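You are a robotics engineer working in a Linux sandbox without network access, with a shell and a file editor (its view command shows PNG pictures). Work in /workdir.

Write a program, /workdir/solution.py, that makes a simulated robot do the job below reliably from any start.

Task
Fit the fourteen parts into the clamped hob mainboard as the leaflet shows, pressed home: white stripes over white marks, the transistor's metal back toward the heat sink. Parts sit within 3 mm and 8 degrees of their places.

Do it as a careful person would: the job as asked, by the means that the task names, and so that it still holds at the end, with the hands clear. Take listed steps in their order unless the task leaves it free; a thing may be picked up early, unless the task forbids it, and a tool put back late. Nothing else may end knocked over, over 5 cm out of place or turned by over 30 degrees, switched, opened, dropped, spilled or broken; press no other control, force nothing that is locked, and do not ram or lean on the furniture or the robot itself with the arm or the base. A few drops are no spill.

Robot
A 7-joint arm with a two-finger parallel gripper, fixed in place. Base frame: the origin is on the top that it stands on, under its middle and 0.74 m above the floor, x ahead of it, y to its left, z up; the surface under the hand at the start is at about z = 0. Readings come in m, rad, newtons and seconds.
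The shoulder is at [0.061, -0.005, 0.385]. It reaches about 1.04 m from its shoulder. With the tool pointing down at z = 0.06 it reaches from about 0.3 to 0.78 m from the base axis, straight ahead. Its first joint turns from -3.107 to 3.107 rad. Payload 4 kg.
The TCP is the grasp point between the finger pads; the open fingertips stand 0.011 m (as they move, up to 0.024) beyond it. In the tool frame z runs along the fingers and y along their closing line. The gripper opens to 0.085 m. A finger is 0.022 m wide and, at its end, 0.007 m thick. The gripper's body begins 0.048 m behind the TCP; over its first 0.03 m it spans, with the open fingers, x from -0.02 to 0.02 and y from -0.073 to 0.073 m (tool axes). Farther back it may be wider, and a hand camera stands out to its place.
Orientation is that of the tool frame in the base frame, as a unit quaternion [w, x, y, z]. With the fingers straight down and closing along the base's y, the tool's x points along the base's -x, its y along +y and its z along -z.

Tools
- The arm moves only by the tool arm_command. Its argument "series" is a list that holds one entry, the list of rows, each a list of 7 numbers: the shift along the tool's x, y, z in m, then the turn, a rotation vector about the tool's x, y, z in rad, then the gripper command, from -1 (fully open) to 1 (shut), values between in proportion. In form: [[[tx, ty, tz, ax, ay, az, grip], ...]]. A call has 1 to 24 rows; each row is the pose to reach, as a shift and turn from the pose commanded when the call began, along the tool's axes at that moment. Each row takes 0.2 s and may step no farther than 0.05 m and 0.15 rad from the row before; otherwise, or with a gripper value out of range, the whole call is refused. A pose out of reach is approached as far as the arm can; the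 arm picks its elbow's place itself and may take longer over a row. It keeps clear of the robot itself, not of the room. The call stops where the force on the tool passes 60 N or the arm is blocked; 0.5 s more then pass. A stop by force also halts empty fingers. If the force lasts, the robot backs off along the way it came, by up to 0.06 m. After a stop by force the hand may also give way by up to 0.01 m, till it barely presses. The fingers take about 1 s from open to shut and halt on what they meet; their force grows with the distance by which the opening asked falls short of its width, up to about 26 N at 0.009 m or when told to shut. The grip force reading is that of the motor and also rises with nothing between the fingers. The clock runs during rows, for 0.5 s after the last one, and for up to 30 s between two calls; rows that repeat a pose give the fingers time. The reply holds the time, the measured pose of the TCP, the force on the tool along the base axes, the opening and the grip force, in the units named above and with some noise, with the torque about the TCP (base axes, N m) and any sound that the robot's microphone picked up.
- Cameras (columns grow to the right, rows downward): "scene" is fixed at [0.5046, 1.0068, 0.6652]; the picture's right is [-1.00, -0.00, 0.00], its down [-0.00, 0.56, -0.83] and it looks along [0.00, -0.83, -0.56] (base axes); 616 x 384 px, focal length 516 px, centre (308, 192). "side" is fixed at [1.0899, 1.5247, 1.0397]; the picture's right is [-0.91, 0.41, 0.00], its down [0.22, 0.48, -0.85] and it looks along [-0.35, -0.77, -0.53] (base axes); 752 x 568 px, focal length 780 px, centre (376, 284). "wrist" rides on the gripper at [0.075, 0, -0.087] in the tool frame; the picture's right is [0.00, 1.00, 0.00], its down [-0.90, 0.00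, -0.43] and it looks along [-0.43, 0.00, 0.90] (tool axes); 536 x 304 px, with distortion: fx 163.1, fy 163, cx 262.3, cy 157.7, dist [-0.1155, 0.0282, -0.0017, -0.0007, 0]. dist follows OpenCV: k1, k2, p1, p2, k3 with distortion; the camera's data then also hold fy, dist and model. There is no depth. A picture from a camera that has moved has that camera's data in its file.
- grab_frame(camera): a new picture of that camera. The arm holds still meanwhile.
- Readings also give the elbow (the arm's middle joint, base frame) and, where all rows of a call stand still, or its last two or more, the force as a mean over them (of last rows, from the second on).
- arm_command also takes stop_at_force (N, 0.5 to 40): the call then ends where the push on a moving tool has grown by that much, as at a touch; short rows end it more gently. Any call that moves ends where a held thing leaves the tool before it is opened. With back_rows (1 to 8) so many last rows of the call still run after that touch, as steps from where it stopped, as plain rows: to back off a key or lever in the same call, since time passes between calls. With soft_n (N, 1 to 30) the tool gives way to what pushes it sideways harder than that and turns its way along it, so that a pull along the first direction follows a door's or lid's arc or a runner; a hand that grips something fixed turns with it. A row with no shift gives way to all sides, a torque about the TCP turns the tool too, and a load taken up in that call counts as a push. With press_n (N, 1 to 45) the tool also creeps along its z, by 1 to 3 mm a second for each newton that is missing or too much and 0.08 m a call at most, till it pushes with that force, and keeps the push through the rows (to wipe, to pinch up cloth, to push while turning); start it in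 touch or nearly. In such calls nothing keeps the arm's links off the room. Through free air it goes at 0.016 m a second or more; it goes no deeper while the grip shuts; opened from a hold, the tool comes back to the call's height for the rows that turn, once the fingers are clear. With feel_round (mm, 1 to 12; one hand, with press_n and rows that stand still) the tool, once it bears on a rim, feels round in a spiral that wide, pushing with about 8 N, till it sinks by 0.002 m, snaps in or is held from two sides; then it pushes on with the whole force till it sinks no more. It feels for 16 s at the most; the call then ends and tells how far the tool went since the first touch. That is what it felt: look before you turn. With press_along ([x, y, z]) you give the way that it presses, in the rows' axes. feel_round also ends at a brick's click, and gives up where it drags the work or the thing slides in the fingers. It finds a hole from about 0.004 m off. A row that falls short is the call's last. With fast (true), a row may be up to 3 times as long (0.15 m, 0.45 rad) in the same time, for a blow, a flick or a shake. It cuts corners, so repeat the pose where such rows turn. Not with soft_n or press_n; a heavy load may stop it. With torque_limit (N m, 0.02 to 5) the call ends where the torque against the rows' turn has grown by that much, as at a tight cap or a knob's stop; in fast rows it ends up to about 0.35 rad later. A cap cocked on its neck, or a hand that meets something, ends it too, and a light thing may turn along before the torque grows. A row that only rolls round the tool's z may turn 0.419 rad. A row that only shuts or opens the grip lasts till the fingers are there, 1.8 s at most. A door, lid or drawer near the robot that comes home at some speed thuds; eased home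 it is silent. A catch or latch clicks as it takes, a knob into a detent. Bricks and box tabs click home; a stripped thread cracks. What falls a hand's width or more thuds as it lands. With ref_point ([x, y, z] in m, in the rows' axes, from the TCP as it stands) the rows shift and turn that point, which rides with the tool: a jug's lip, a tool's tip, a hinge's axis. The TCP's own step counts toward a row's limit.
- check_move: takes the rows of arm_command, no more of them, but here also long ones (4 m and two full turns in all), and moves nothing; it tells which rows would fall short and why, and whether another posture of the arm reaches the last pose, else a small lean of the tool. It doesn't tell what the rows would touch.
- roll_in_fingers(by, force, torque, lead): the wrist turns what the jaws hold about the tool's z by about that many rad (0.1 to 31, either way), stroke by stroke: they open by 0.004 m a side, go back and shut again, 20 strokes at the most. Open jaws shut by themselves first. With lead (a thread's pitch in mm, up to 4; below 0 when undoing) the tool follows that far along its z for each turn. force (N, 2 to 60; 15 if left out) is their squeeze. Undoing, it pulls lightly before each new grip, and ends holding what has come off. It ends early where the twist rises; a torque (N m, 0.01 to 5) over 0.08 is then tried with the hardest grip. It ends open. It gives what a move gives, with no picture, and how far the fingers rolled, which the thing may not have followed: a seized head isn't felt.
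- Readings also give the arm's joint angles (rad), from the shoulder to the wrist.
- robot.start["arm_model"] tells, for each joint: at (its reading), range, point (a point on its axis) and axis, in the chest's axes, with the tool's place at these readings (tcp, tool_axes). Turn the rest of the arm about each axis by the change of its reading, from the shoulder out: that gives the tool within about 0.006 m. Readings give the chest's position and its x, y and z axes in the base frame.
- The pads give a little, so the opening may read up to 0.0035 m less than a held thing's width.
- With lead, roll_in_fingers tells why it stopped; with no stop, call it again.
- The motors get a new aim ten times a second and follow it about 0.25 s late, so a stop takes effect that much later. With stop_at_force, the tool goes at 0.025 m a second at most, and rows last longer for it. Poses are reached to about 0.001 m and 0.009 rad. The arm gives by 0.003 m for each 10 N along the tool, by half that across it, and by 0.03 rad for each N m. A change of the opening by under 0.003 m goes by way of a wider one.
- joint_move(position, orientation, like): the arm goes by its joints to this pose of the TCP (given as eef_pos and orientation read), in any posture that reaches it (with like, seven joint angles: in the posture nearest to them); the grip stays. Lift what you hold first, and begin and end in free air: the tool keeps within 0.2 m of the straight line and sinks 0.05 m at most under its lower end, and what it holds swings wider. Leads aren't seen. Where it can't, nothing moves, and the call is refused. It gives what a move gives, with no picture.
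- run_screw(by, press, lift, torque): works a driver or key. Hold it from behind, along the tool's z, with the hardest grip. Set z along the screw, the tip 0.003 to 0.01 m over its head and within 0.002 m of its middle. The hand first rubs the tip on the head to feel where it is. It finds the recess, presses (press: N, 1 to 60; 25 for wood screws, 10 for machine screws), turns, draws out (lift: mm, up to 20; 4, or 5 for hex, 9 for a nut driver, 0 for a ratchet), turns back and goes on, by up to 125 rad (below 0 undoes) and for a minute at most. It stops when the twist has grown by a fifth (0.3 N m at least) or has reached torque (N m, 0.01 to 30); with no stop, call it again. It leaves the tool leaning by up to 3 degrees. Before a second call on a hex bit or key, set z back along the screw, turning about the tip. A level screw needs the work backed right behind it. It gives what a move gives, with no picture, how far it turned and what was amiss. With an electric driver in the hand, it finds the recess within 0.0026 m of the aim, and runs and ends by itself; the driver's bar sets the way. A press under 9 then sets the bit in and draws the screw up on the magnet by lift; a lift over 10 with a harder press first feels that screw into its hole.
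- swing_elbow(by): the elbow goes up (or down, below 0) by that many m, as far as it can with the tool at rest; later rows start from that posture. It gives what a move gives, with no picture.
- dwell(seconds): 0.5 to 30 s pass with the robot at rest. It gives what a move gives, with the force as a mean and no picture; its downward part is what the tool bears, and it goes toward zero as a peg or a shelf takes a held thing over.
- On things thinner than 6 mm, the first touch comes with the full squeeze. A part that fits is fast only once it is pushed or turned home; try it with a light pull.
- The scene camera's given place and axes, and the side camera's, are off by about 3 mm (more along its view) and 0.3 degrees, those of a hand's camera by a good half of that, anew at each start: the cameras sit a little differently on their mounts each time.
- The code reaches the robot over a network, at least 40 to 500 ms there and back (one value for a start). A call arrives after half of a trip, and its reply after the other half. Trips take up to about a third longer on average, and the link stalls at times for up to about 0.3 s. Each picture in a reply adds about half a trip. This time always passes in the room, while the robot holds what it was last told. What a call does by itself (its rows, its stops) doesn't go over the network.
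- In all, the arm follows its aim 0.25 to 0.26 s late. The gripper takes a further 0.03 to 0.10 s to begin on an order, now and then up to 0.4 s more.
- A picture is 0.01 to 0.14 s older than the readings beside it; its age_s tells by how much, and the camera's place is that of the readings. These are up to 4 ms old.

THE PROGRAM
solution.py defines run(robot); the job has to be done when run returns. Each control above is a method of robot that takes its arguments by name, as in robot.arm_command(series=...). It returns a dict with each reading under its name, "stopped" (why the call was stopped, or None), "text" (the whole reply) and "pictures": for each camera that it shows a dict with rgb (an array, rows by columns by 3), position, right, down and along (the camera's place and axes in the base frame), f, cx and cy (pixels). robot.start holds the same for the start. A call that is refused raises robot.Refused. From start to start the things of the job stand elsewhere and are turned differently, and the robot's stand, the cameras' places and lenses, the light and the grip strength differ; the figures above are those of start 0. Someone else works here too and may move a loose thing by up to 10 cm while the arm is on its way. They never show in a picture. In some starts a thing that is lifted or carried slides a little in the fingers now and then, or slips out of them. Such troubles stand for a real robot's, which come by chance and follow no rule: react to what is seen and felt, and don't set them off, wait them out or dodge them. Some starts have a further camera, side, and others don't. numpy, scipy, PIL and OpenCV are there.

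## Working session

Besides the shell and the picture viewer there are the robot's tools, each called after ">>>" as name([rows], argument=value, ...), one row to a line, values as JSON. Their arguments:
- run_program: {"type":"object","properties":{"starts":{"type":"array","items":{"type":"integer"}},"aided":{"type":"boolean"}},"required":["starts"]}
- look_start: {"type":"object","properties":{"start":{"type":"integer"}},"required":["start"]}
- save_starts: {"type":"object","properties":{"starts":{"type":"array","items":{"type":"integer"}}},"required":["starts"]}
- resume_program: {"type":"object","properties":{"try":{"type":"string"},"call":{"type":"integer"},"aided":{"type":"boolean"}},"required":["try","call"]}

Start 0 reads:
time: 0.0
eef_pos: [0.5291, -0.1629, 0.3552]
orientation: [0.0, -0.001, 1.0, 0.0]
force: [0.0, 0.3, 0.1]
wrist_torque: [0.01, 0.01, 0.01]
width: 0.0853
grasp_force: 0.1
joint angles: [0.127, 0.557, 0.782, 1.405, -0.393, 1.339, -2.473]
elbow: [0.2867, 0.0242, 0.7367]
chest position: [-0.0001, 0.0001, 0.3848]
chest axes: [[1.0, 0.0002, 0.0], [-0.0002, 1.0, 0.0], [0.0, 0.0, 1.0]]
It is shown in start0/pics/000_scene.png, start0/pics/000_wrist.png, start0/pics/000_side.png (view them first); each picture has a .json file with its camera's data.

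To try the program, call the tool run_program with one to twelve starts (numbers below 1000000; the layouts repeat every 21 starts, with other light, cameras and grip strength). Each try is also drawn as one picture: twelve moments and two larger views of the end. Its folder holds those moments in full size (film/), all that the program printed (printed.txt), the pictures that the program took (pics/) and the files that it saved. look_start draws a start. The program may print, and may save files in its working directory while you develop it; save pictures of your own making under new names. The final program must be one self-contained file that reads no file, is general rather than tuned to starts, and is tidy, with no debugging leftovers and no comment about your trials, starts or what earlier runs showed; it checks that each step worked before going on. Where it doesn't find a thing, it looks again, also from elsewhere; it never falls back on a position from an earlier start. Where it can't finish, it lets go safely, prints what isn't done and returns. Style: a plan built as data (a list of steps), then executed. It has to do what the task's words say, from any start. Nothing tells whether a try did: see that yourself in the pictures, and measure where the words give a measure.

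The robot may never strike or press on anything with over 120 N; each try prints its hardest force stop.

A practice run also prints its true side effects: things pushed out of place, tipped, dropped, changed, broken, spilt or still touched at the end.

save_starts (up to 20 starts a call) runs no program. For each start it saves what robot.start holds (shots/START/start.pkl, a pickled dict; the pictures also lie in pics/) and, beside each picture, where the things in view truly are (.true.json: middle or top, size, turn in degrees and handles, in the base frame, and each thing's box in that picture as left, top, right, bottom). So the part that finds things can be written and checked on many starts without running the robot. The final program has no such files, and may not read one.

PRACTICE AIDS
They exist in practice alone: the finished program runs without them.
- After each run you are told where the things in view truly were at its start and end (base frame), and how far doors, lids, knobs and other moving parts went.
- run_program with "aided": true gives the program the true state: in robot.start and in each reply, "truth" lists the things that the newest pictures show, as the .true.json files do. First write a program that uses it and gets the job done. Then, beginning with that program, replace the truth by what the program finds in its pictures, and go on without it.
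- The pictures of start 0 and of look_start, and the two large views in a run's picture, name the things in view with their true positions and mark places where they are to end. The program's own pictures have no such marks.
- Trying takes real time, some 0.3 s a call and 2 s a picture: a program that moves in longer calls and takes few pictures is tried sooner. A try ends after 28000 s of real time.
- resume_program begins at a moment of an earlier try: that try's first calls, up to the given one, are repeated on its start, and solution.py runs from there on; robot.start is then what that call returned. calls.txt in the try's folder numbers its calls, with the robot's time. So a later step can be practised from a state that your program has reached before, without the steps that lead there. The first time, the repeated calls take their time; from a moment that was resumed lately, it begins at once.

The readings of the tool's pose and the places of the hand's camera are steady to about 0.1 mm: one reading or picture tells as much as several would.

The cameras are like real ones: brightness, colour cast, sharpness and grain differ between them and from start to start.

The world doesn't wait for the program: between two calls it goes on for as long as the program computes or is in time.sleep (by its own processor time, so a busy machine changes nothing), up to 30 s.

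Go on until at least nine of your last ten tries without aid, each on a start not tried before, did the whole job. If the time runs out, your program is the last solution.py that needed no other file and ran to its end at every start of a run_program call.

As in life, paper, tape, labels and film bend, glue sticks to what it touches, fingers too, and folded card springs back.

```bash
cd /workdir; ls -laR . | head -50; cat start0/pics/*.json; nproc; free -g; python3 -c "import cv2, numpy, scipy, sys; print(cv2.__version__, numpy.__version__, scipy.__version__, sys.version)"
```

```text
.:
total 16
drwxr-xr-x  4 agent agent 4096 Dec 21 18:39 .
drwxr-xr-x 22 root  root  4096 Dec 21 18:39 ..
drwxr-xr-x  2 agent agent 4096 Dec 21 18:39 pics
drwxr-xr-x  3 agent agent 4096 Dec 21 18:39 start0

./pics:
total 8
drwxr-xr-x 2 agent agent 4096 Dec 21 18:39 .
drwxr-xr-x 4 agent agent 4096 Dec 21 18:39 ..

./start0:
total 12
drwxr-xr-x 3 agent agent 4096 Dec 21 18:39 .
drwxr-xr-x 4 agent agent 4096 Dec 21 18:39 ..
drwxr-xr-x 2 agent agent 4096 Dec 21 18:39 pics

./start0/pics:
total 1160
drwxr-xr-x 2 agent agent   4096 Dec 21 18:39 .
drwxr-xr-x 3 agent agent   4096 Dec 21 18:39 ..
-rw-r--r-- 1 agent agent    193 Jan  1  1970 000_scene.json
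-rw-r--r-- 1 agent agent 356495 Jan  1  1970 000_scene.png
-rw-r--r-- 1 agent agent    197 Jan  1  1970 000_side.json
-rw-r--r-- 1 agent agent 571098 Jan  1  1970 000_side.png
-rw-r--r-- 1 agent agent    276 Jan  1  1970 000_wrist.json
-rw-r--r-- 1 agent agent 229409 Jan  1  1970 000_wrist.png
{"position": [0.5046, 1.0068, 0.6652], "right": [-1.0, -0.0048, 0.0], "down": [-0.0027, 0.5636, -0.826], "along": [0.004, -0.826, -0.5637], "f": 516.2, "cx": 308.0, "cy": 192.0, "age_s": 0.055}{"position": [1.0899, 1.5247, 1.0397], "right": [-0.9125, 0.4091, 0.0], "down": [0.217, 0.4841, -0.8477], "along": [-0.3468, -0.7735, -0.5305], "f": 780.3, "cx": 376.0, "cy": 284.0, "age_s": 0.081}{"position": [0.4536, -0.1631, 0.443], "right": [-0.0011, 1.0, -0.0008], "down": [0.9026, 0.0013, 0.4304], "along": [0.4304, -0.0003, -0.9026], "f": 163.1, "cx": 262.3, "cy": 157.7, "fy": 163.0, "dist": [-0.1155, 0.0282, -0.0017, -0.0007, 0], "model": "radial", "age_s": 0.05}2
               total        used        free      shared  buff/cache   available
Mem:               3           0           3           0           0           3
Swap:              0           0           0
4.12.0 2.3.5 1.16.1 3.13.15 (main, Aug  5 2026, 12:25:43) [GCC 15.3.0]
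```

View /workdir/start0/pics/000_scene.png

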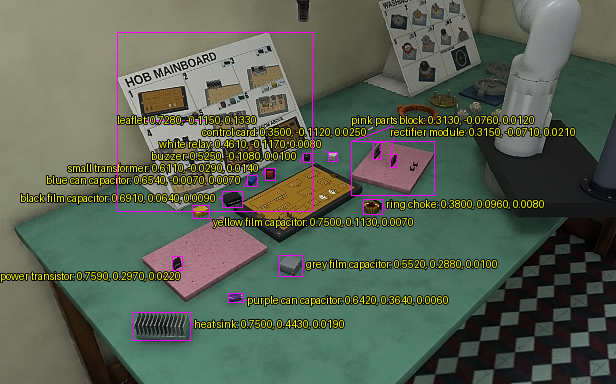

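View /workdir/start0/pics/000_wrist.png

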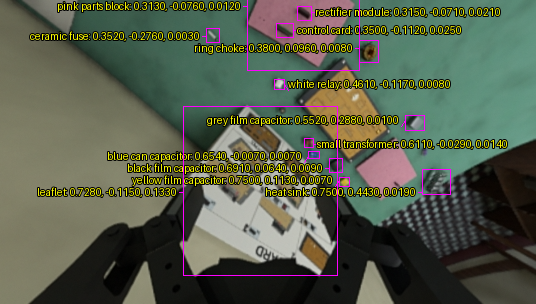

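View /workdir/start0/pics/000_side.png

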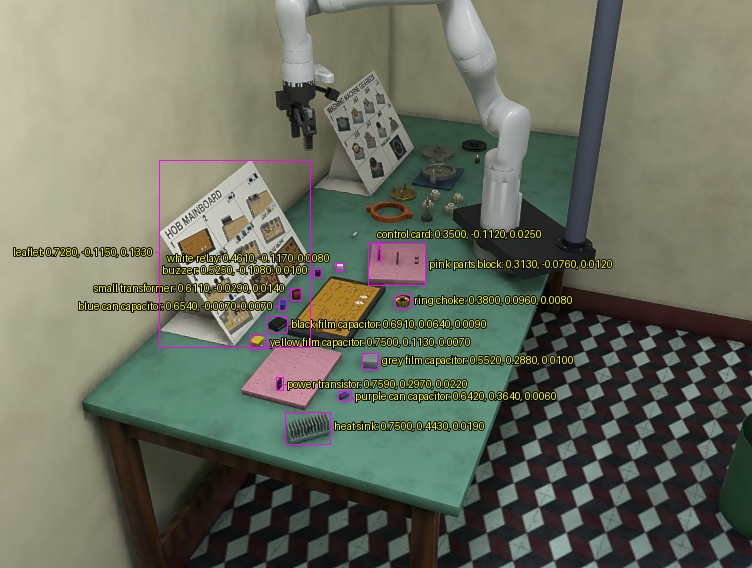

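>>> save_starts(starts=[0,1,2,3,4,5,6,7,8,9,10,11,12,13,14,15,16,17,18,19])

```text
shots/0: start.pkl, pics/000_scene.true.json, pics/000_wrist.true.json, pics/000_side.true.json
shots/1: start.pkl, pics/000_scene.true.json, pics/000_wrist.true.json, pics/000_side.true.json
shots/2: start.pkl, pics/000_scene.true.json, pics/000_wrist.true.json, pics/000_side.true.json
shots/3: start.pkl, pics/000_scene.true.json, pics/000_wrist.true.json, pics/000_side.true.json
shots/4: start.pkl, pics/000_scene.true.json, pics/000_wrist.true.json, pics/000_side.true.json
shots/5: start.pkl, pics/000_scene.true.json, pics/000_wrist.true.json, pics/000_side.true.json
shots/6: start.pkl, pics/000_scene.true.json, pics/000_wrist.true.json, pics/000_side.true.json
shots/7: start.pkl, pics/000_scene.true.json, pics/000_wrist.true.json, pics/000_side.true.json
shots/8: start.pkl, pics/000_scene.true.json, pics/000_wrist.true.json, pics/000_side.true.json
shots/9: start.pkl, pics/000_scene.true.json, pics/000_wrist.true.json, pics/000_side.true.json
shots/10: start.pkl, pics/000_scene.true.json, pics/000_wrist.true.json, pics/000_side.true.json
shots/11: start.pkl, pics/000_scene.true.json, pics/000_wrist.true.json, pics/000_side.true.json
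shots/12: start.pkl, pics/000_scene.true.json, pics/000_wrist.true.json, pics/000_side.true.json
shots/13: start.pkl, pics/000_scene.true.json, pics/000_wrist.true.json, pics/000_side.true.json
shots/14: start.pkl, pics/000_scene.true.json, pics/000_wrist.true.json, pics/000_side.true.json
shots/15: start.pkl, pics/000_scene.true.json, pics/000_wrist.true.json, pics/000_side.true.json
shots/16: start.pkl, pics/000_scene.true.json, pics/000_wrist.true.json, pics/000_side.true.json
shots/17: start.pkl, pics/000_scene.true.json, pics/000_wrist.true.json, pics/000_side.true.json
shots/18: start.pkl, pics/000_scene.true.json, pics/000_wrist.true.json, pics/000_side.true.json
shots/19: start.pkl, pics/000_scene.true.json, pics/000_wrist.true.json, pics/000_side.true.json
```

```bash
cd /workdir; ls -R shots/0; cat shots/0/pics/000_scene.true.json; echo; cat shots/0/pics/000_wrist.true.json; python3 -c "
import pickle
s=pickle.load(open('shots/0/start.pkl','rb'))
for k,v in s.items():
    if k=='pictures':
        for c,p in v.items(): print(c,{a:(b.shape if a=='rgb' else b) for a,b in p.items()})
    else: print(k,v)
"
```

```text
shots/0:
pics
start.pkl

shots/0/pics:
000_scene.json
000_scene.png
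000_scene.true.json
000_side.json
000_side.png
000_side.true.json
000_wrist.json
000_wrist.png
000_wrist.true.json
{"time_s": 0.0, "things": [{"name": "heat sink", "centre": [0.75, 0.443, 0.019], "size": [0.08, 0.028, 0.038], "yaw": -2.0, "tilt": 0, "foot_top_z": [0.0, 0.038], "box": [133, 312, 190, 340]}, {"name": "power transistor", "centre": [0.759, 0.297, 0.022], "size": [0.016, 0.005, 0.027], "yaw": -135.0, "tilt": 0, "foot_top_z": [0.008, 0.035], "box": [172, 256, 182, 270]}, {"name": "rectifier module", "centre": [0.315, -0.071, 0.021], "size": [0.03, 0.005, 0.026], "yaw": -117.0, "tilt": 0, "foot_top_z": [0.008, 0.034], "box": [390, 154, 397, 167]}, {"name": "ring choke", "centre": [0.38, 0.096, 0.008], "size": [0.033, 0.016, 0.042], "yaw": 129.0, "tilt": 90, "foot_top_z": [0.0, 0.016], "box": [363, 199, 382, 214]}, {"name": "black film capacitor", "centre": [0.691, 0.064, 0.009], "size": [0.036, 0.017, 0.034], "yaw": -149.0, "tilt": 90, "foot_top_z": [0.0, 0.017], "box": [222, 191, 242, 207]}, {"name": "control card", "centre": [0.35, -0.112, 0.025], "size": [0.04, 0.006, 0.034], "yaw": -117.0, "tilt": 0, "foot_top_z": [0.008, 0.042], "box": [373, 142, 381, 159]}, {"name": "grey film capacitor", "centre": [0.552, 0.288, 0.01], "size": [0.032, 0.019, 0.036], "yaw": 153.0, "tilt": 90, "foot_top_z": [0.0, 0.019], "box": [279, 255, 302, 276]}, {"name": "small transformer", "centre": [0.611, -0.029, 0.014], "size": [0.021, 0.019, 0.027], "yaw": -173.0, "tilt": 0, "foot_top_z": [0.0, 0.027], "box": [265, 168, 275, 180]}, {"name": "ceramic fuse", "centre": [0.352, -0.276, 0.003], "size": [0.032, 0.006, 0.006], "yaw": 44.0, "tilt": 0, "foot_top_z": [0.0, 0.006]}, {"name": "yellow film capacitor", "centre": [0.75, 0.113, 0.007], "size": [0.027, 0.013, 0.028], "yaw": 43.0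, "tilt": 90, "foot_top_z": [0.0, 0.013], "box": [192, 205, 209, 218]}, {"name": "white relay", "centre": [0.461, -0.117, 0.008], "size": [0.019, 0.016, 0.022], "yaw": -28.0, "tilt": 90, "foot_top_z": [0.0, 0.016], "box": [328, 152, 337, 161]}, {"name": "blue can capacitor", "centre": [0.654, -0.007, 0.007], "size": [0.015, 0.015, 0.031], "yaw": 160.0, "tilt": 90, "foot_top_z": [0.0, 0.015], "box": [247, 175, 257, 186]}, {"name": "purple can capacitor", "centre": [0.642, 0.364, 0.006], "size": [0.012, 0.012, 0.027], "yaw": 105.0, "tilt": 90, "foot_top_z": [0.0, 0.012], "box": [228, 293, 243, 302]}, {"name": "buzzer", "centre": [0.525, -0.108, 0.01], "size": [0.016, 0.016, 0.02], "yaw": 159.0, "tilt": 0, "foot_top_z": [0.0, 0.02], "box": [303, 153, 310, 162]}, {"name": "leaflet", "centre": [0.728, -0.115, 0.133], "size": [0.42, 0.193, 0.265], "yaw": -134.0, "tilt": 0, "foot_top_z": [0.0, 0.265], "box": [117, 32, 312, 211]}, {"name": "pink parts block", "centre": [0.313, -0.076, 0.012], "size": [0.19, 0.146, 0.024], "yaw": -117.0, "tilt": 0, "foot_top_z": [0.0, 0.025], "box": [351, 141, 434, 195]}]}
{"time_s": 0.0, "things": [{"name": "heat sink", "centre": [0.75, 0.443, 0.019], "size": [0.08, 0.028, 0.038], "yaw": -2.0, "tilt": 0, "foot_top_z": [0.0, 0.038], "box": [422, 169, 450, 194]}, {"name": "power transistor", "centre": [0.759, 0.297, 0.022], "size": [0.016, 0.005, 0.027], "yaw": -135.0, "tilt": 0, "foot_top_z": [0.008, 0.035]}, {"name": "rectifier module", "centre": [0.315, -0.071, 0.021], "size": [0.03, 0.005, 0.026], "yaw": -117.0, "tilt": 0, "foot_top_z": [0.008, 0.034], "box": [297, 6, 311, 20]}, {"name": "ring choke", "centre": [0.38, 0.096, 0.008], "size": [0.033, 0.016, 0.042], "yaw": 129.0, "tilt": 90, "foot_top_z": [0.0, 0.016], "box": [359, 40, 378, 62]},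 {"name": "black film capacitor", "centre": [0.691, 0.064, 0.009], "size": [0.036, 0.017, 0.034], "yaw": -149.0, "tilt": 90, "foot_top_z": [0.0, 0.017], "box": [329, 158, 342, 172]}, {"name": "control card", "centre": [0.35, -0.112, 0.025], "size": [0.04, 0.006, 0.034], "yaw": -117.0, "tilt": 0, "foot_top_z": [0.008, 0.042], "box": [276, 23, 293, 37]}, {"name": "grey film capacitor", "centre": [0.552, 0.288, 0.01], "size": [0.032, 0.019, 0.036], "yaw": 153.0, "tilt": 90, "foot_top_z": [0.0, 0.019], "box": [405, 115, 424, 130]}, {"name": "small transformer", "centre": [0.611, -0.029, 0.014], "size": [0.021, 0.019, 0.027], "yaw": -173.0, "tilt": 0, "foot_top_z": [0.0, 0.027], "box": [304, 138, 313, 147]}, {"name": "ceramic fuse", "centre": [0.352, -0.276, 0.003], "size": [0.032, 0.006, 0.006], "yaw": 44.0, "tilt": 0, "foot_top_z": [0.0, 0.006], "box": [206, 28, 219, 42]}, {"name": "yellow film capacitor", "centre": [0.75, 0.113, 0.007], "size": [0.027, 0.013, 0.028], "yaw": 43.0, "tilt": 90, "foot_top_z": [0.0, 0.013], "box": [339, 177, 349, 186]}, {"name": "white relay", "centre": [0.461, -0.117, 0.008], "size": [0.019, 0.016, 0.022], "yaw": -28.0, "tilt": 90, "foot_top_z": [0.0, 0.016], "box": [274, 79, 284, 89]}, {"name": "blue can capacitor", "centre": [0.654, -0.007, 0.007], "size": [0.015, 0.015, 0.031], "yaw": 160.0, "tilt": 90, "foot_top_z": [0.0, 0.015], "box": [308, 151, 319, 158]}, {"name": "purple can capacitor", "centre": [0.642, 0.364, 0.006], "size": [0.012, 0.012, 0.027], "yaw": 105.0, "tilt": 90, "foot_top_z": [0.0, 0.012]}, {"name": "buzzer", "centre": [0.525, -0.108, 0.01], "size": [0.016, 0.016, 0.02], "yaw": 159.0, "tilt": 0, "foot_top_z": [0.0, 0.02]}, {"name": "leaflet", "centre": [0.728, -0.115, 0.133], "size": [0.42, 0.193, 0.265], "yaw": -134.0, "tilt":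 0, "foot_top_z": [0.0, 0.265], "box": [183, 106, 337, 275]}, {"name": "pink parts block", "centre": [0.313, -0.076, 0.012], "size": [0.19, 0.146, 0.024], "yaw": -117.0, "tilt": 0, "foot_top_z": [0.0, 0.025], "box": [247, -58, 359, 70]}]}stopped None
text time: 0.0
eef_pos: [0.5291, -0.1629, 0.3552]
orientation: [0.0, -0.001, 1.0, 0.0]
force: [0.0, 0.3, 0.1]
wrist_torque: [0.01, 0.01, 0.01]
width: 0.0853
grasp_force: 0.1
joint angles: [0.127, 0.557, 0.782, 1.405, -0.393, 1.339, -2.473]
elbow: [0.2867, 0.0242, 0.7367]
chest position: [-0.0001, 0.0001, 0.3848]
chest axes: [[1.0, 0.0002, 0.0], [-0.0002, 1.0, 0.0], [0.0, 0.0, 1.0]]
time 0.0
eef_pos [0.5291, -0.1629, 0.3552]
orientation [0.0, -0.001, 1.0, 0.0]
force [0.0, 0.3, 0.1]
wrist_torque [0.01, 0.01, 0.01]
width 0.0853
grasp_force 0.1
joint angles [0.127, 0.557, 0.782, 1.405, -0.393, 1.339, -2.473]
elbow [0.2867, 0.0242, 0.7367]
chest position [-0.0001, 0.0001, 0.3848]
chest axes [[1.0, 0.0002, 0.0], [-0.0002, 1.0, 0.0], [0.0, 0.0, 1.0]]
scene {'position': array([0.5046, 1.0068, 0.6652]), 'right': array([-1.    , -0.0048,  0.    ]), 'down': array([-0.0027,  0.5636, -0.826 ]), 'along': array([ 0.004 , -0.826 , -0.5637]), 'f': 516.2, 'cx': 308.0, 'cy': 192.0, 'age_s': 0.055, 'rgb': (384, 616, 3)}
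wrist {'position': array([ 0.4536, -0.1631,  0.443 ]), 'right': array([-1.1e-03,  1.0e+00, -8.0e-04]), 'down': array([0.9026, 0.0013, 0.4304]), 'along': array([ 4.304e-01, -3.000e-04, -9.026e-01]), 'f': 163.1, 'cx': 262.3, 'cy': 157.7, 'fy': 163.0, 'dist': array([-0.1155,  0.0282, -0.0017, -0.0007,  0.    ]), 'model': 'radial', 'age_s': 0.05, 'rgb': (304, 536, 3)}
side {'position': array([1.0899, 1.5247, 1.0397]), 'right': array([-0.9125,  0.4091,  0.    ]), 'down': array([ 0.217 ,  0.4841, -0.8477]), 'along': array([-0.3468, -0.7735, -0.5305]), 'f': 780.3, 'cx': 376.0, 'cy': 284.0, 'age_s': 0.081, 'rgb': (568, 752, 3)}
arm_model {'at': [0.12776, 0.55763, 0.78278, 1.40516, -0.39322, 1.33849, -2.47243], 'range': [[-3.05433, 3.05433], [-2.19911, 2.19911], [-3.05433, 3.05433], [0.03491, 2.53073], [-3.05433, 3.05433], [-2.04204, 2.04204], [-3.05433, 3.05433]], 'point': [[0.06, 0.0, -0.1283], [0.0607, -0.0053, 0.0], [0.1719, 0.0025, 0.1785], [0.2855, 0.0217, 0.3547], [0.4479, -0.0991, 0.3043], [0.5289, -0.1628, 0.28], [0.529, -0.1627, 0.1125]], 'axis': [[0.0, 0.0, 1.0], [-0.1275, 0.9918, 0.0], [-0.5248, -0.0674, -0.8485], [0.5032, 0.7795, -0.3732], [-0.7637, 0.6032, 0.2301], [0.6197, 0.7848, -0.0004], [0.0001, 0.0004, 1.0]], 'slides': [False, False, False, False, False, False, False], 'tcp': [0.529, -0.1628, -0.0295], 'tool_axes': [[-1.0, -0.0007, 0.0001], [-0.0007, 1.0, -0.0004], [-0.0001, -0.0004, -1.0]]}
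```

```bash
cd /workdir; mkdir -p v; cat > up.py <<'E'
import sys, cv2
# up.py in out scale [x0 y0 x1 y1]
im=cv2.imread(sys.argv[1]); s=float(sys.argv[3])
if len(sys.argv)>4:
    x0,y0,x1,y1=map(int,sys.argv[4:8]); im=im[y0:y1,x0:x1]
cv2.imwrite(sys.argv[2],cv2.resize(im,None,fx=s,fy=s,interpolation=cv2.INTER_CUBIC))
E
python3 - <<'E'
import pickle,cv2,json,numpy as np
for i in range(20):
    s=pickle.load(open(f'shots/{i}/start.pkl','rb'))
    print(i,s['eef_pos'],s['orientation'],s['joint angles'],{c:(p['rgb'].shape,p['f'],np.round(p['position'],2).tolist()) for c,p in s['pictures'].items()})
    th={}
    for c in s['pictures']:
        for t in json.load(open(f'shots/{i}/pics/000_{c}.true.json'))['things']: th[t['name']]=t
    if i<6:
      for n,t in sorted(th.items()): print('    ',n,t['centre'],t['size'],t['yaw'],t['tilt'],t['foot_top_z'])
    else: print(len(th), sorted(th))
E
python3 up.py shots/0/pics/000_scene.png v/a.png 4 110 20 450 350
```

```text
0 [0.5291, -0.1629, 0.3552] [0.0, -0.001, 1.0, 0.0] [0.127, 0.557, 0.782, 1.405, -0.393, 1.339, -2.473] {'scene': ((384, 616, 3), 516.2, [0.5, 1.01, 0.67]), 'wrist': ((304, 536, 3), 163.1, [0.45, -0.16, 0.44]), 'side': ((568, 752, 3), 780.3, [1.09, 1.52, 1.04])}
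     black film capacitor [0.691, 0.064, 0.009] [0.036, 0.017, 0.034] -149.0 90 [0.0, 0.017]
     blue can capacitor [0.654, -0.007, 0.007] [0.015, 0.015, 0.031] 160.0 90 [0.0, 0.015]
     buzzer [0.525, -0.108, 0.01] [0.016, 0.016, 0.02] 159.0 0 [0.0, 0.02]
     ceramic fuse [0.352, -0.276, 0.003] [0.032, 0.006, 0.006] 44.0 0 [0.0, 0.006]
     control card [0.35, -0.112, 0.025] [0.04, 0.006, 0.034] -117.0 0 [0.008, 0.042]
     grey film capacitor [0.552, 0.288, 0.01] [0.032, 0.019, 0.036] 153.0 90 [0.0, 0.019]
     heat sink [0.75, 0.443, 0.019] [0.08, 0.028, 0.038] -2.0 0 [0.0, 0.038]
     leaflet [0.728, -0.115, 0.133] [0.42, 0.193, 0.265] -134.0 0 [0.0, 0.265]
     pink parts block [0.313, -0.076, 0.012] [0.19, 0.146, 0.024] -117.0 0 [0.0, 0.025]
     power transistor [0.759, 0.297, 0.022] [0.016, 0.005, 0.027] -135.0 0 [0.008, 0.035]
     purple can capacitor [0.642, 0.364, 0.006] [0.012, 0.012, 0.027] 105.0 90 [0.0, 0.012]
     rectifier module [0.315, -0.071, 0.021] [0.03, 0.005, 0.026] -117.0 0 [0.008, 0.034]
     ring choke [0.38, 0.096, 0.008] [0.033, 0.016, 0.042] 129.0 90 [0.0, 0.016]
     small transformer [0.611, -0.029, 0.014] [0.021, 0.019, 0.027] -173.0 0 [0.0, 0.027]
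     white relay [0.461, -0.117, 0.008] [0.019, 0.016, 0.022] -28.0 90 [0.0, 0.016]
     yellow film capacitor [0.75, 0.113, 0.007] [0.027, 0.013, 0.028] 43.0 90 [0.0, 0.013]
1 [0.5425, -0.0316, 0.246] [0.0, 0.001, 1.0, 0.0] [0.445, 0.684, 0.84, 1.642, -0.564, 1.075, -2.583] {'scene': ((384, 616, 3), 527.5, [1.19, 0.12, 1.0]), 'wrist': ((304, 536, 3), 163.1, [0.47, -0.03, 0.33]), 'side': ((568, 752, 3), 663.6, [-0.24, 0.03, 0.77])}
     black film capacitor [0.015, -0.319, 0.009] [0.036, 0.017, 0.034] -71.0 90 [0.0, 0.017]
     blue can capacitor [0.118, -0.386, 0.007] [0.015, 0.015, 0.031] 24.0 90 [0.0, 0.015]
     buzzer [0.14, -0.321, 0.01] [0.016, 0.016, 0.02] 143.0 0 [0.0, 0.02]
     ceramic fuse [0.302, -0.344, 0.023] [0.032, 0.006, 0.006] -111.0 0 [0.02, 0.026]
     control card [0.025, -0.273, 0.025] [0.04, 0.006, 0.034] 179.0 0 [0.008, 0.042]
     grey film capacitor [0.558, -0.474, 0.01] [0.032, 0.019, 0.036] 89.0 90 [0.0, 0.019]
     heat sink [0.689, -0.277, 0.019] [0.08, 0.028, 0.038] -113.0 0 [0.0, 0.038]
     pink parts block [0.535, -0.327, 0.007] [0.19, 0.146, 0.014] 180.0 0 [0.0, 0.014]
     power transistor [0.597, -0.327, 0.022] [0.016, 0.005, 0.027] 180.0 0 [0.008, 0.035]
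     purple can capacitor [0.359, -0.121, 0.006] [0.012, 0.012, 0.027] -161.0 90 [0.0, 0.012]
     rectifier module [0.045, -0.224, 0.021] [0.03, 0.005, 0.026] 179.0 0 [0.008, 0.034]
     ring choke [0.423, -0.259, 0.016] [0.033, 0.016, 0.042] 90.0 49 [-0.004, 0.036]
     small transformer [0.328, -0.452, 0.014] [0.021, 0.019, 0.027] 31.0 0 [0.0, 0.027]
     white relay [0.075, -0.399, 0.008] [0.019, 0.016, 0.022] -172.0 90 [0.0, 0.016]
     yellow film capacitor [0.557, -0.198, 0.007] [0.027, 0.013, 0.028] -16.0 90 [0.0, 0.013]
2 [0.5584, -0.0793, 0.2743] [0.0, 0.0, 1.0, 0.0] [0.311, 0.672, 0.799, 1.522, -0.508, 1.164, -2.559] {'scene': ((384, 616, 3), 405.9, [-0.38, -0.04, 0.85]), 'wrist': ((304, 536, 3), 163.1, [0.48, -0.08, 0.36]), 'side': ((568, 752, 3), 624.9, [0.7, -0.46, 0.85])}
     black film capacitor [0.016, -0.418, 0.009] [0.036, 0.017, 0.034] -46.0 90 [0.0, 0.017]
     blue can capacitor [0.147, -0.11, 0.007] [0.015, 0.015, 0.031] -176.0 90 [0.0, 0.015]
     buzzer [-0.083, -0.384, 0.01] [0.016, 0.016, 0.02] 137.0 0 [0.0, 0.02]
     ceramic fuse [0.097, -0.377, 0.003] [0.032, 0.006, 0.006] 19.0 120 [-0.001, 0.007]
     control card [-0.139, -0.288, 0.025] [0.04, 0.006, 0.034] -164.0 0 [0.008, 0.042]
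     grey film capacitor [0.251, -0.156, 0.01] [0.032, 0.019, 0.036] 10.0 90 [0.0, 0.019]
     heat sink [0.495, -0.086, 0.019] [0.08, 0.028, 0.038] 102.0 0 [0.0, 0.038]
     pink parts block [0.385, -0.277, 0.007] [0.19, 0.146, 0.014] 180.0 0 [0.0, 0.014]
     power transistor [0.447, -0.277, 0.022] [0.016, 0.005, 0.027] 180.0 0 [0.008, 0.035]
     purple can capacitor [0.332, -0.427, 0.006] [0.012, 0.012, 0.027] -170.0 90 [0.0, 0.012]
     rectifier module [-0.133, -0.235, 0.021] [0.03, 0.005, 0.026] -164.0 0 [0.008, 0.034]
     ring choke [0.498, -0.417, 0.008] [0.033, 0.016, 0.042] 132.0 90 [0.0, 0.016]
     small transformer [0.213, -0.398, 0.014] [0.021, 0.019, 0.027] 175.0 0 [0.0, 0.027]
     white relay [-0.041, -0.21, 0.02] [0.019, 0.016, 0.022] -170.0 0 [0.009, 0.031]
     yellow film capacitor [0.541, -0.26, 0.007] [0.027, 0.013, 0.028] 91.0 90 [0.0, 0.013]
3 [0.4187, 0.3464, 0.3219] [0.0, 0.0, 1.0, 0.0] [0.642, 0.529, -0.199, 1.438, 0.108, 1.185, 2.288] {'scene': ((384, 616, 3), 527.5, [0.83, 0.75, 0.82]), 'wrist': ((304, 536, 3), 163.1, [0.34, 0.35, 0.41]), 'side': ((568, 752, 3), 611.2, [0.01, -0.49, 0.82])}
     black film capacitor [0.408, -0.339, 0.009] [0.036, 0.017, 0.034] 121.0 90 [0.0, 0.017]
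     blue can capacitor [0.492, -0.124, 0.007] [0.015, 0.015, 0.031] -49.0 90 [0.0, 0.015]
     buzzer [0.469, -0.064, 0.008] [0.016, 0.016, 0.02] 38.0 90 [0.0, 0.016]
     ceramic fuse [0.56, 0.057, 0.023] [0.032, 0.006, 0.006] -57.0 0 [0.02, 0.026]
     control card [0.333, -0.069, 0.025] [0.04, 0.006, 0.034] -120.0 0 [0.008, 0.042]
     grey film capacitor [0.736, 0.136, 0.01] [0.032, 0.019, 0.036] 27.0 90 [0.0, 0.019]
     heat sink [0.476, 0.311, 0.019] [0.08, 0.028, 0.038] 158.0 0 [0.0, 0.038]
     pink parts block [0.716, 0.253, 0.007] [0.19, 0.146, 0.014] -135.0 0 [0.0, 0.014]
     power transistor [0.759, 0.297, 0.022] [0.016, 0.005, 0.027] -135.0 0 [0.008, 0.035]
     purple can capacitor [0.514, 0.227, 0.006] [0.012, 0.012, 0.027] -56.0 90 [0.0, 0.012]
     rectifier module [0.3, -0.027, 0.021] [0.03, 0.005, 0.026] -120.0 0 [0.008, 0.034]
     ring choke [0.443, 0.193, 0.008] [0.033, 0.016, 0.042] 85.0 90 [0.0, 0.016]
     small transformer [0.559, 0.267, 0.014] [0.021, 0.019, 0.027] 22.0 0 [0.0, 0.027]
     white relay [0.356, -0.236, 0.008] [0.019, 0.016, 0.022] -111.0 90 [0.0, 0.016]
     yellow film capacitor [0.636, 0.37, 0.007] [0.027, 0.013, 0.028] 91.0 90 [0.0, 0.013]
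4 [0.4705, -0.2722, 0.3374] [0.0, 0.0, 1.0, 0.0] [-0.339, 0.501, 0.394, 1.449, -0.197, 1.232, -2.386] {'scene': ((384, 616, 3), 527.5, [0.8, 0.27, 0.81]), 'wrist': ((304, 536, 3), 163.1, [0.39, -0.27, 0.43]), 'side': ((568, 752, 3), 588.3, [-0.38, -0.52, 0.81])}
     black film capacitor [0.331, -0.393, 0.009] [0.036, 0.017, 0.034] 42.0 90 [0.0, 0.017]
     blue can capacitor [-0.135, -0.336, 0.007] [0.015, 0.015, 0.031] -120.0 90 [0.0, 0.015]
     buzzer [-0.185, -0.179, 0.01] [0.016, 0.016, 0.02] 144.0 0 [0.0, 0.02]
     ceramic fuse [0.089, -0.358, 0.003] [0.032, 0.006, 0.006] 78.0 30 [-0.001, 0.007]
     control card [-0.021, -0.28, 0.025] [0.04, 0.006, 0.034] 177.0 0 [0.008, 0.042]
     grey film capacitor [0.423, -0.073, 0.01] [0.032, 0.019, 0.036] 46.0 90 [0.0, 0.019]
     heat sink [0.462, -0.403, 0.019] [0.08, 0.028, 0.038] 10.0 0 [0.0, 0.038]
     leaflet [0.23, -0.538, 0.133] [0.42, 0.193, 0.265] 180.0 0 [0.0, 0.265]
     pink parts block [0.463, -0.28, 0.007] [0.19, 0.146, 0.014] -176.0 0 [0.0, 0.014]
     power transistor [0.525, -0.275, 0.022] [0.016, 0.005, 0.027] -176.0 0 [0.008, 0.035]
     purple can capacitor [0.598, -0.375, 0.006] [0.012, 0.012, 0.027] 143.0 90 [0.0, 0.012]
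     rectifier module [0.001, -0.231, 0.021] [0.03, 0.005, 0.026] 177.0 0 [0.008, 0.034]
     ring choke [0.286, -0.101, 0.008] [0.033, 0.016, 0.042] -146.0 90 [0.0, 0.016]
     small transformer [0.354, -0.067, 0.014] [0.021, 0.019, 0.027] 100.0 0 [0.0, 0.027]
     white relay [0.07, -0.331, 0.008] [0.019, 0.016, 0.022] 5.0 90 [0.0, 0.016]
     yellow film capacitor [0.173, -0.381, 0.007] [0.027, 0.013, 0.028] -46.0 90 [0.0, 0.013]
5 [0.5409, 0.0546, 0.321] [0.001, 0.0, 1.0, 0.0] [-0.449, 0.688, -0.993, 1.478, 0.586, 1.29, 2.541] {'scene': ((384, 616, 3), 527.5, [0.53, 0.97, 0.7]), 'wrist': ((304, 536, 3), 163.1, [0.47, 0.05, 0.41]), 'side': ((568, 752, 3), 780.3, [0.68, 1.46, 1.28])}
     black film capacitor [0.283, -0.222, 0.009] [0.036, 0.017, 0.034] 117.0 90 [0.0, 0.017]
     blue can capacitor [0.108, -0.245, 0.007] [0.015, 0.015, 0.031] 136.0 90 [0.0, 0.015]
     buzzer [0.369, -0.238, 0.01] [0.016, 0.016, 0.02] -153.0 0 [0.0, 0.02]
     ceramic fuse [0.361, 0.192, 0.003] [0.032, 0.006, 0.006] 17.0 0 [0.0, 0.006]
     control card [0.238, -0.153, 0.025] [0.04, 0.006, 0.034] -135.0 0 [0.008, 0.042]
     grey film capacitor [0.311, 0.332, 0.01] [0.032, 0.019, 0.036] -42.0 90 [0.0, 0.019]
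     heat sink [0.649, 0.369, 0.019] [0.08, 0.028, 0.038] 127.0 0 [0.0, 0.038]
     leaflet [0.602, -0.056, 0.133] [0.42, 0.193, 0.265] -133.0 0 [0.0, 0.265]
     pink parts block [0.574, 0.253, 0.007] [0.19, 0.146, 0.014] -135.0 0 [0.0, 0.014]
     power transistor [0.618, 0.297, 0.022] [0.016, 0.005, 0.027] -135.0 0 [0.008, 0.035]
     purple can capacitor [0.722, 0.231, 0.006] [0.012, 0.012, 0.027] -118.0 90 [0.0, 0.012]
     rectifier module [0.217, -0.104, 0.021] [0.03, 0.005, 0.026] -135.0 0 [0.008, 0.034]
     ring choke [0.583, 0.134, 0.008] [0.033, 0.016, 0.042] -55.0 90 [0.0, 0.016]
     small transformer [0.811, 0.19, 0.014] [0.021, 0.019, 0.027] 99.0 0 [0.0, 0.027]
     white relay [0.314, -0.046, 0.008] [0.019, 0.016, 0.022] 58.0 90 [0.0, 0.016]
     yellow film capacitor [0.742, 0.17, 0.007] [0.027, 0.013, 0.028] 143.0 90 [0.0, 0.013]
6 [0.2365, -0.3517, 0.2842] [0.0, 0.0, 1.0, 0.0] [-1.026, 0.34, 0.108, 1.871, -0.045, 0.932, -1.986] {'scene': ((384, 616, 3), 434.5, [-0.59, -0.06, 0.66]), 'wrist': ((304, 536, 3), 163.1, [0.16, -0.35, 0.37]), 'side': ((568, 752, 3), 780.3, [0.79, 0.21, 1.19])}
16 ['black film capacitor', 'blue can capacitor', 'buzzer', 'ceramic fuse', 'control card', 'grey film capacitor', 'heat sink', 'leaflet', 'pink parts block', 'power transistor', 'purple can capacitor', 'rectifier module', 'ring choke', 'small transformer', 'white relay', 'yellow film capacitor']
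7 [0.1518, -0.4341, 0.3422] [0.0, 0.001, 1.0, 0.0] [-1.306, 0.375, 0.086, 1.602, -0.033, 1.164, -1.745] {'scene': ((384, 616, 3), 493.8, [0.66, 0.17, 0.94]), 'wrist': ((304, 536, 3), 163.1, [0.08, -0.43, 0.43]), 'side': ((568, 752, 3), 780.3, [1.42, 0.63, 1.03])}
15 ['black film capacitor', 'blue can capacitor', 'buzzer', 'ceramic fuse', 'control card', 'grey film capacitor', 'heat sink', 'leaflet', 'power transistor', 'purple can capacitor', 'rectifier module', 'ring choke', 'small transformer', 'white relay', 'yellow film capacitor']
8 [0.4665, 0.3242, 0.265] [0.0, 0.0, 1.0, 0.0] [0.541, 0.635, -0.218, 1.45, 0.147, 1.072, 2.353] {'scene': ((384, 616, 3), 527.5, [1.12, 0.59, 1.26]), 'wrist': ((304, 536, 3), 163.1, [0.39, 0.32, 0.35]), 'side': ((568, 752, 3), 699.5, [0.66, 1.03, 0.71])}
15 ['black film capacitor', 'blue can capacitor', 'buzzer', 'ceramic fuse', 'control card', 'grey film capacitor', 'heat sink', 'pink parts block', 'power transistor', 'purple can capacitor', 'rectifier module', 'ring choke', 'small transformer', 'white relay', 'yellow film capacitor']
9 [0.4561, 0.3102, 0.3281] [0.0, 0.0, 1.0, 0.0] [0.471, 0.545, -0.314, 1.407, 0.171, 1.215, 2.34] {'scene': ((384, 616, 3), 455.8, [0.88, 0.5, 0.86]), 'wrist': ((304, 536, 3), 163.1, [0.38, 0.31, 0.42]), 'side': ((568, 752, 3), 780.3, [0.56, 1.27, 1.31])}
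15 ['black film capacitor', 'blue can capacitor', 'buzzer', 'ceramic fuse', 'control card', 'grey film capacitor', 'heat sink', 'pink parts block', 'power transistor', 'purple can capacitor', 'rectifier module', 'ring choke', 'small transformer', 'white relay', 'yellow film capacitor']
10 [0.4953, -0.2181, 0.2914] [0.0, 0.0, 1.0, 0.0] [-0.14, 0.552, 0.517, 1.555, -0.293, 1.114, -2.419] {'scene': ((384, 616, 3), 503.9, [0.71, 0.85, 0.68]), 'wrist': ((304, 536, 3), 163.1, [0.42, -0.22, 0.38]), 'side': ((568, 752, 3), 657.1, [-0.04, -0.45, 0.68])}
16 ['black film capacitor', 'blue can capacitor', 'buzzer', 'ceramic fuse', 'control card', 'grey film capacitor', 'heat sink', 'leaflet', 'pink parts block', 'power transistor', 'purple can capacitor', 'rectifier module', 'ring choke', 'small transformer', 'white relay', 'yellow film capacitor']
11 [0.3892, 0.2524, 0.2681] [0.0, 0.0, 1.0, 0.0] [0.499, 0.421, -0.209, 1.82, 0.108, 0.913, 2.386] {'scene': ((384, 616, 3), 489.6, [-0.11, 0.98, 0.71]), 'wrist': ((304, 536, 3), 163.1, [0.31, 0.25, 0.36]), 'side': ((568, 752, 3), 780.3, [-0.41, 1.62, 1.0])}
16 ['black film capacitor', 'blue can capacitor', 'buzzer', 'ceramic fuse', 'control card', 'grey film capacitor', 'heat sink', 'leaflet', 'pink parts block', 'power transistor', 'purple can capacitor', 'rectifier module', 'ring choke', 'small transformer', 'white relay', 'yellow film capacitor']
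12 [0.3347, -0.3336, 0.3263] [0.0, 0.0, 1.0, 0.0] [-0.822, 0.367, 0.087, 1.674, -0.035, 1.103, -2.224] {'scene': ((384, 616, 3), 527.5, [1.02, 0.04, 0.81]), 'wrist': ((304, 536, 3), 163.1, [0.26, -0.33, 0.41]), 'side': ((568, 752, 3), 780.3, [1.43, 0.8, 1.02])}
16 ['black film capacitor', 'blue can capacitor', 'buzzer', 'ceramic fuse', 'control card', 'grey film capacitor', 'heat sink', 'leaflet', 'pink parts block', 'power transistor', 'purple can capacitor', 'rectifier module', 'ring choke', 'small transformer', 'white relay', 'yellow film capacitor']
13 [0.5433, -0.019, 0.257] [0.0, 0.0, 1.0, 0.0] [0.469, 0.663, 0.834, 1.627, -0.539, 1.094, -2.628] {'scene': ((384, 616, 3), 515.4, [0.59, 0.79, 0.71]), 'wrist': ((304, 536, 3), 163.1, [0.47, -0.02, 0.34]), 'side': ((568, 752, 3), 780.3, [-0.49, -0.39, 0.92])}
16 ['black film capacitor', 'blue can capacitor', 'buzzer', 'ceramic fuse', 'control card', 'grey film capacitor', 'heat sink', 'leaflet', 'pink parts block', 'power transistor', 'purple can capacitor', 'rectifier module', 'ring choke', 'small transformer', 'white relay', 'yellow film capacitor']
14 [0.4561, -0.2955, 0.352] [0.0, 0.001, 1.0, 0.0] [-0.45, 0.487, 0.311, 1.41, -0.15, 1.269, -2.372] {'scene': ((384, 616, 3), 471.6, [0.6, 0.21, 0.97]), 'wrist': ((304, 536, 3), 163.1, [0.38, -0.3, 0.44]), 'side': ((568, 752, 3), 561.6, [-0.5, -0.21, 0.86])}
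15 ['black film capacitor', 'blue can capacitor', 'buzzer', 'ceramic fuse', 'control card', 'grey film capacitor', 'heat sink', 'pink parts block', 'power transistor', 'purple can capacitor', 'rectifier module', 'ring choke', 'small transformer', 'white relay', 'yellow film capacitor']
15 [0.4949, -0.2244, 0.3259] [0.0, 0.0, 1.0, 0.0] [-0.15, 0.52, 0.525, 1.485, -0.271, 1.208, -2.428] {'scene': ((384, 616, 3), 508.5, [0.83, 0.37, 0.64]), 'wrist': ((304, 536, 3), 163.1, [0.42, -0.22, 0.41]), 'side': ((568, 752, 3), 752.6, [-0.55, 0.19, 0.64])}
15 ['black film capacitor', 'blue can capacitor', 'buzzer', 'ceramic fuse', 'control card', 'grey film capacitor', 'heat sink', 'pink parts block', 'power transistor', 'purple can capacitor', 'rectifier module', 'ring choke', 'small transformer', 'white relay', 'yellow film capacitor']
16 [0.4409, 0.1814, 0.2719] [0.0, 0.0, 1.0, 0.0] [0.04, 0.485, -0.574, 1.782, 0.314, 0.967, 2.4] {'scene': ((384, 616, 3), 527.5, [0.3, 0.96, 0.74]), 'wrist': ((304, 536, 3), 163.1, [0.37, 0.18, 0.36]), 'side': ((568, 752, 3), 780.3, [0.85, 1.45, 1.18])}
16 ['black film capacitor', 'blue can capacitor', 'buzzer', 'ceramic fuse', 'control card', 'grey film capacitor', 'heat sink', 'leaflet', 'pink parts block', 'power transistor', 'purple can capacitor', 'rectifier module', 'ring choke', 'small transformer', 'white relay', 'yellow film capacitor']
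17 [-0.0594, -0.4571, 0.3294] [0.0, 0.0, 1.0, 0.0] [-1.787, 0.45, 0.063, 1.527, -0.03, 1.164, -1.286] {'scene': ((384, 616, 3), 495.1, [-0.51, 0.13, 0.82]), 'wrist': ((304, 536, 3), 163.1, [-0.13, -0.46, 0.42]), 'side': ((568, 752, 3), 666.7, [0.59, 0.11, 0.82])}
16 ['black film capacitor', 'blue can capacitor', 'buzzer', 'ceramic fuse', 'control card', 'grey film capacitor', 'heat sink', 'leaflet', 'pink parts block', 'power transistor', 'purple can capacitor', 'rectifier module', 'ring choke', 'small transformer', 'white relay', 'yellow film capacitor']
18 [0.205, -0.4087, 0.3512] [0.0, 0.0, 1.0, 0.0] [-1.176, 0.346, 0.077, 1.618, -0.028, 1.18, -1.881] {'scene': ((384, 616, 3), 387.5, [0.68, 0.21, 0.9]), 'wrist': ((304, 536, 3), 163.1, [0.13, -0.41, 0.44]), 'side': ((568, 752, 3), 666.9, [0.79, -0.43, 0.9])}
16 ['black film capacitor', 'blue can capacitor', 'buzzer', 'ceramic fuse', 'control card', 'grey film capacitor', 'heat sink', 'leaflet', 'pink parts block', 'power transistor', 'purple can capacitor', 'rectifier module', 'ring choke', 'small transformer', 'white relay', 'yellow film capacitor']
19 [0.3432, 0.4213, 0.3127] [0.0, 0.0, 1.0, 0.0] [0.871, 0.555, -0.173, 1.421, 0.098, 1.173, 2.086] {'scene': ((384, 616, 3), 527.5, [-0.15, 1.01, 0.79]), 'wrist': ((304, 536, 3), 163.1, [0.27, 0.42, 0.4]), 'side': ((568, 752, 3), 734.0, [0.25, -0.28, 0.79])}
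16 ['black film capacitor', 'blue can capacitor', 'buzzer', 'ceramic fuse', 'control card', 'grey film capacitor', 'heat sink', 'leaflet', 'pink parts block', 'power transistor', 'purple can capacitor', 'rectifier module', 'ring choke', 'small transformer', 'white relay', 'yellow film capacitor']
```

View /workdir/v/a.png

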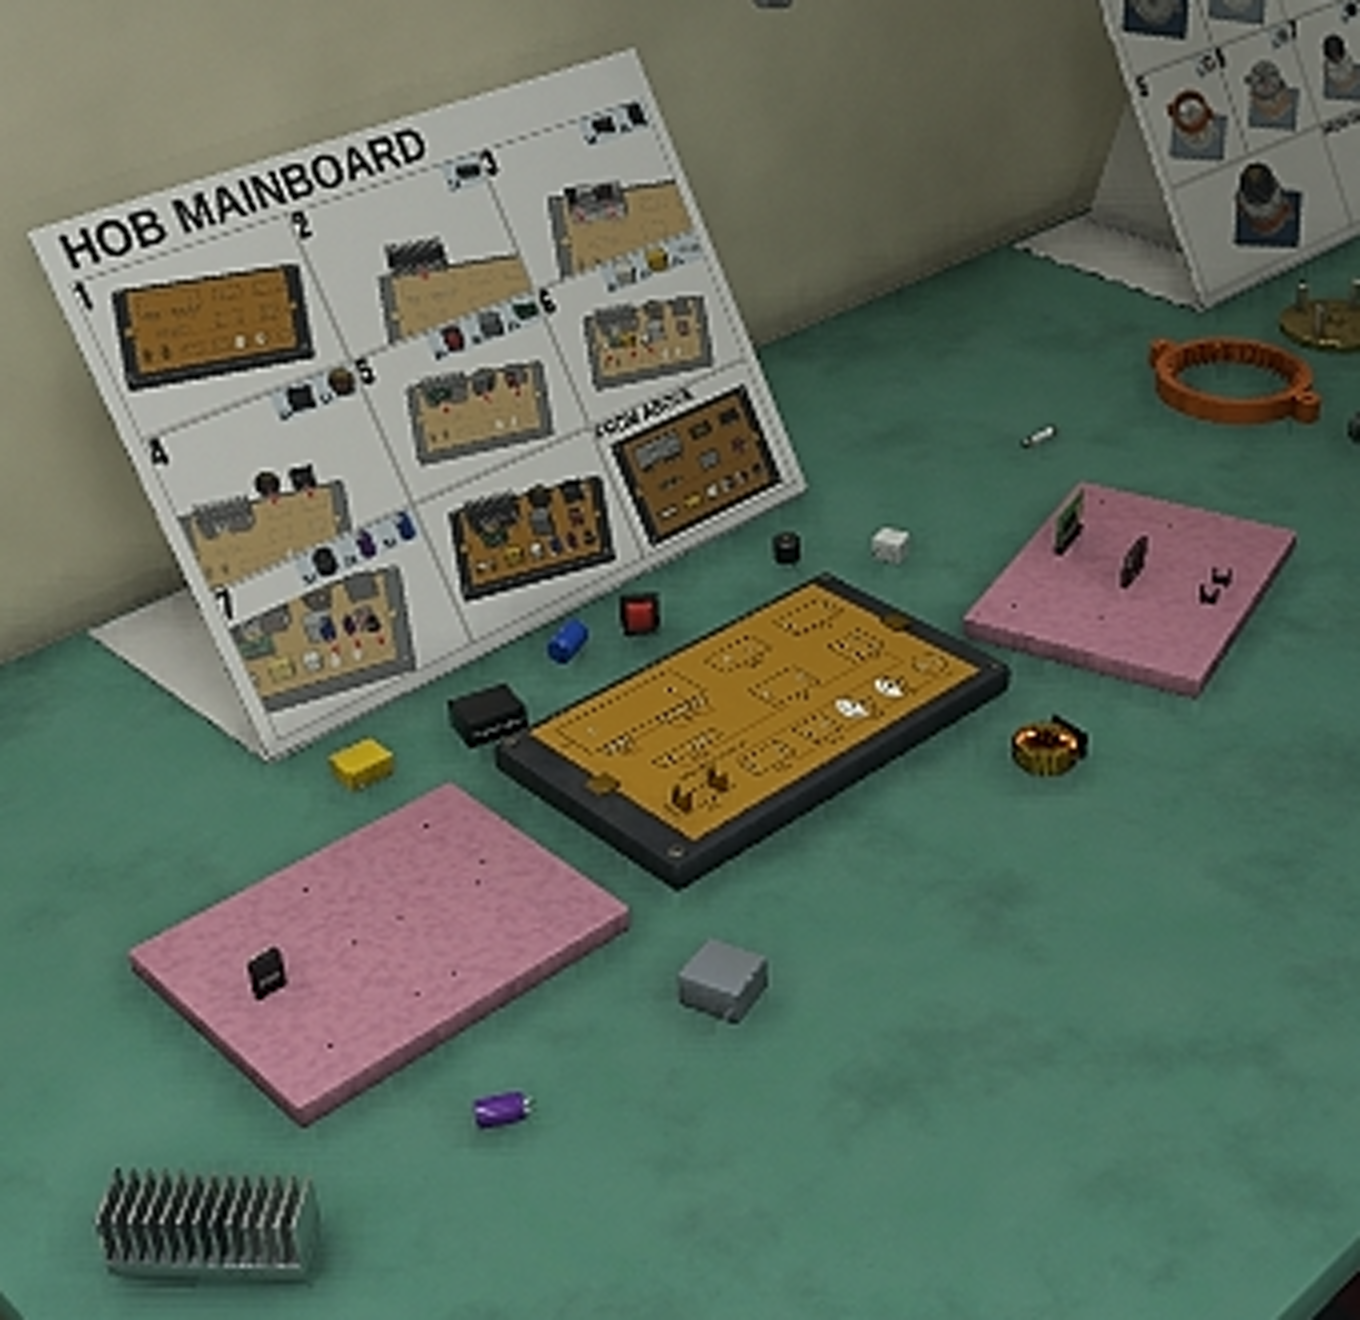

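```bash
cd /workdir; python3 - <<'E'
import pickle,cv2,json,numpy as np
for g in range(4):
    ims=[]
    for i in range(g*5+0,g*5+5):
        s=pickle.load(open(f'shots/{i}/start.pkl','rb'))
        a=s['pictures']['scene']['rgb']; b=s['pictures']['side']['rgb']; w=s['pictures']['wrist']['rgb']
        b=cv2.resize(b,(508,384),interpolation=cv2.INTER_AREA)
        w=np.pad(w,((0,80),(0,0),(0,0)))
        im=np.hstack([a,b,w]).copy()
        cv2.putText(im,str(i),(5,25),0,1,(255,255,0),2)
        ims.append(im)
    cv2.imwrite(f'v/g{g}.png',np.vstack(ims)[:,:,::-1])
E
```

```text
(no output)
```

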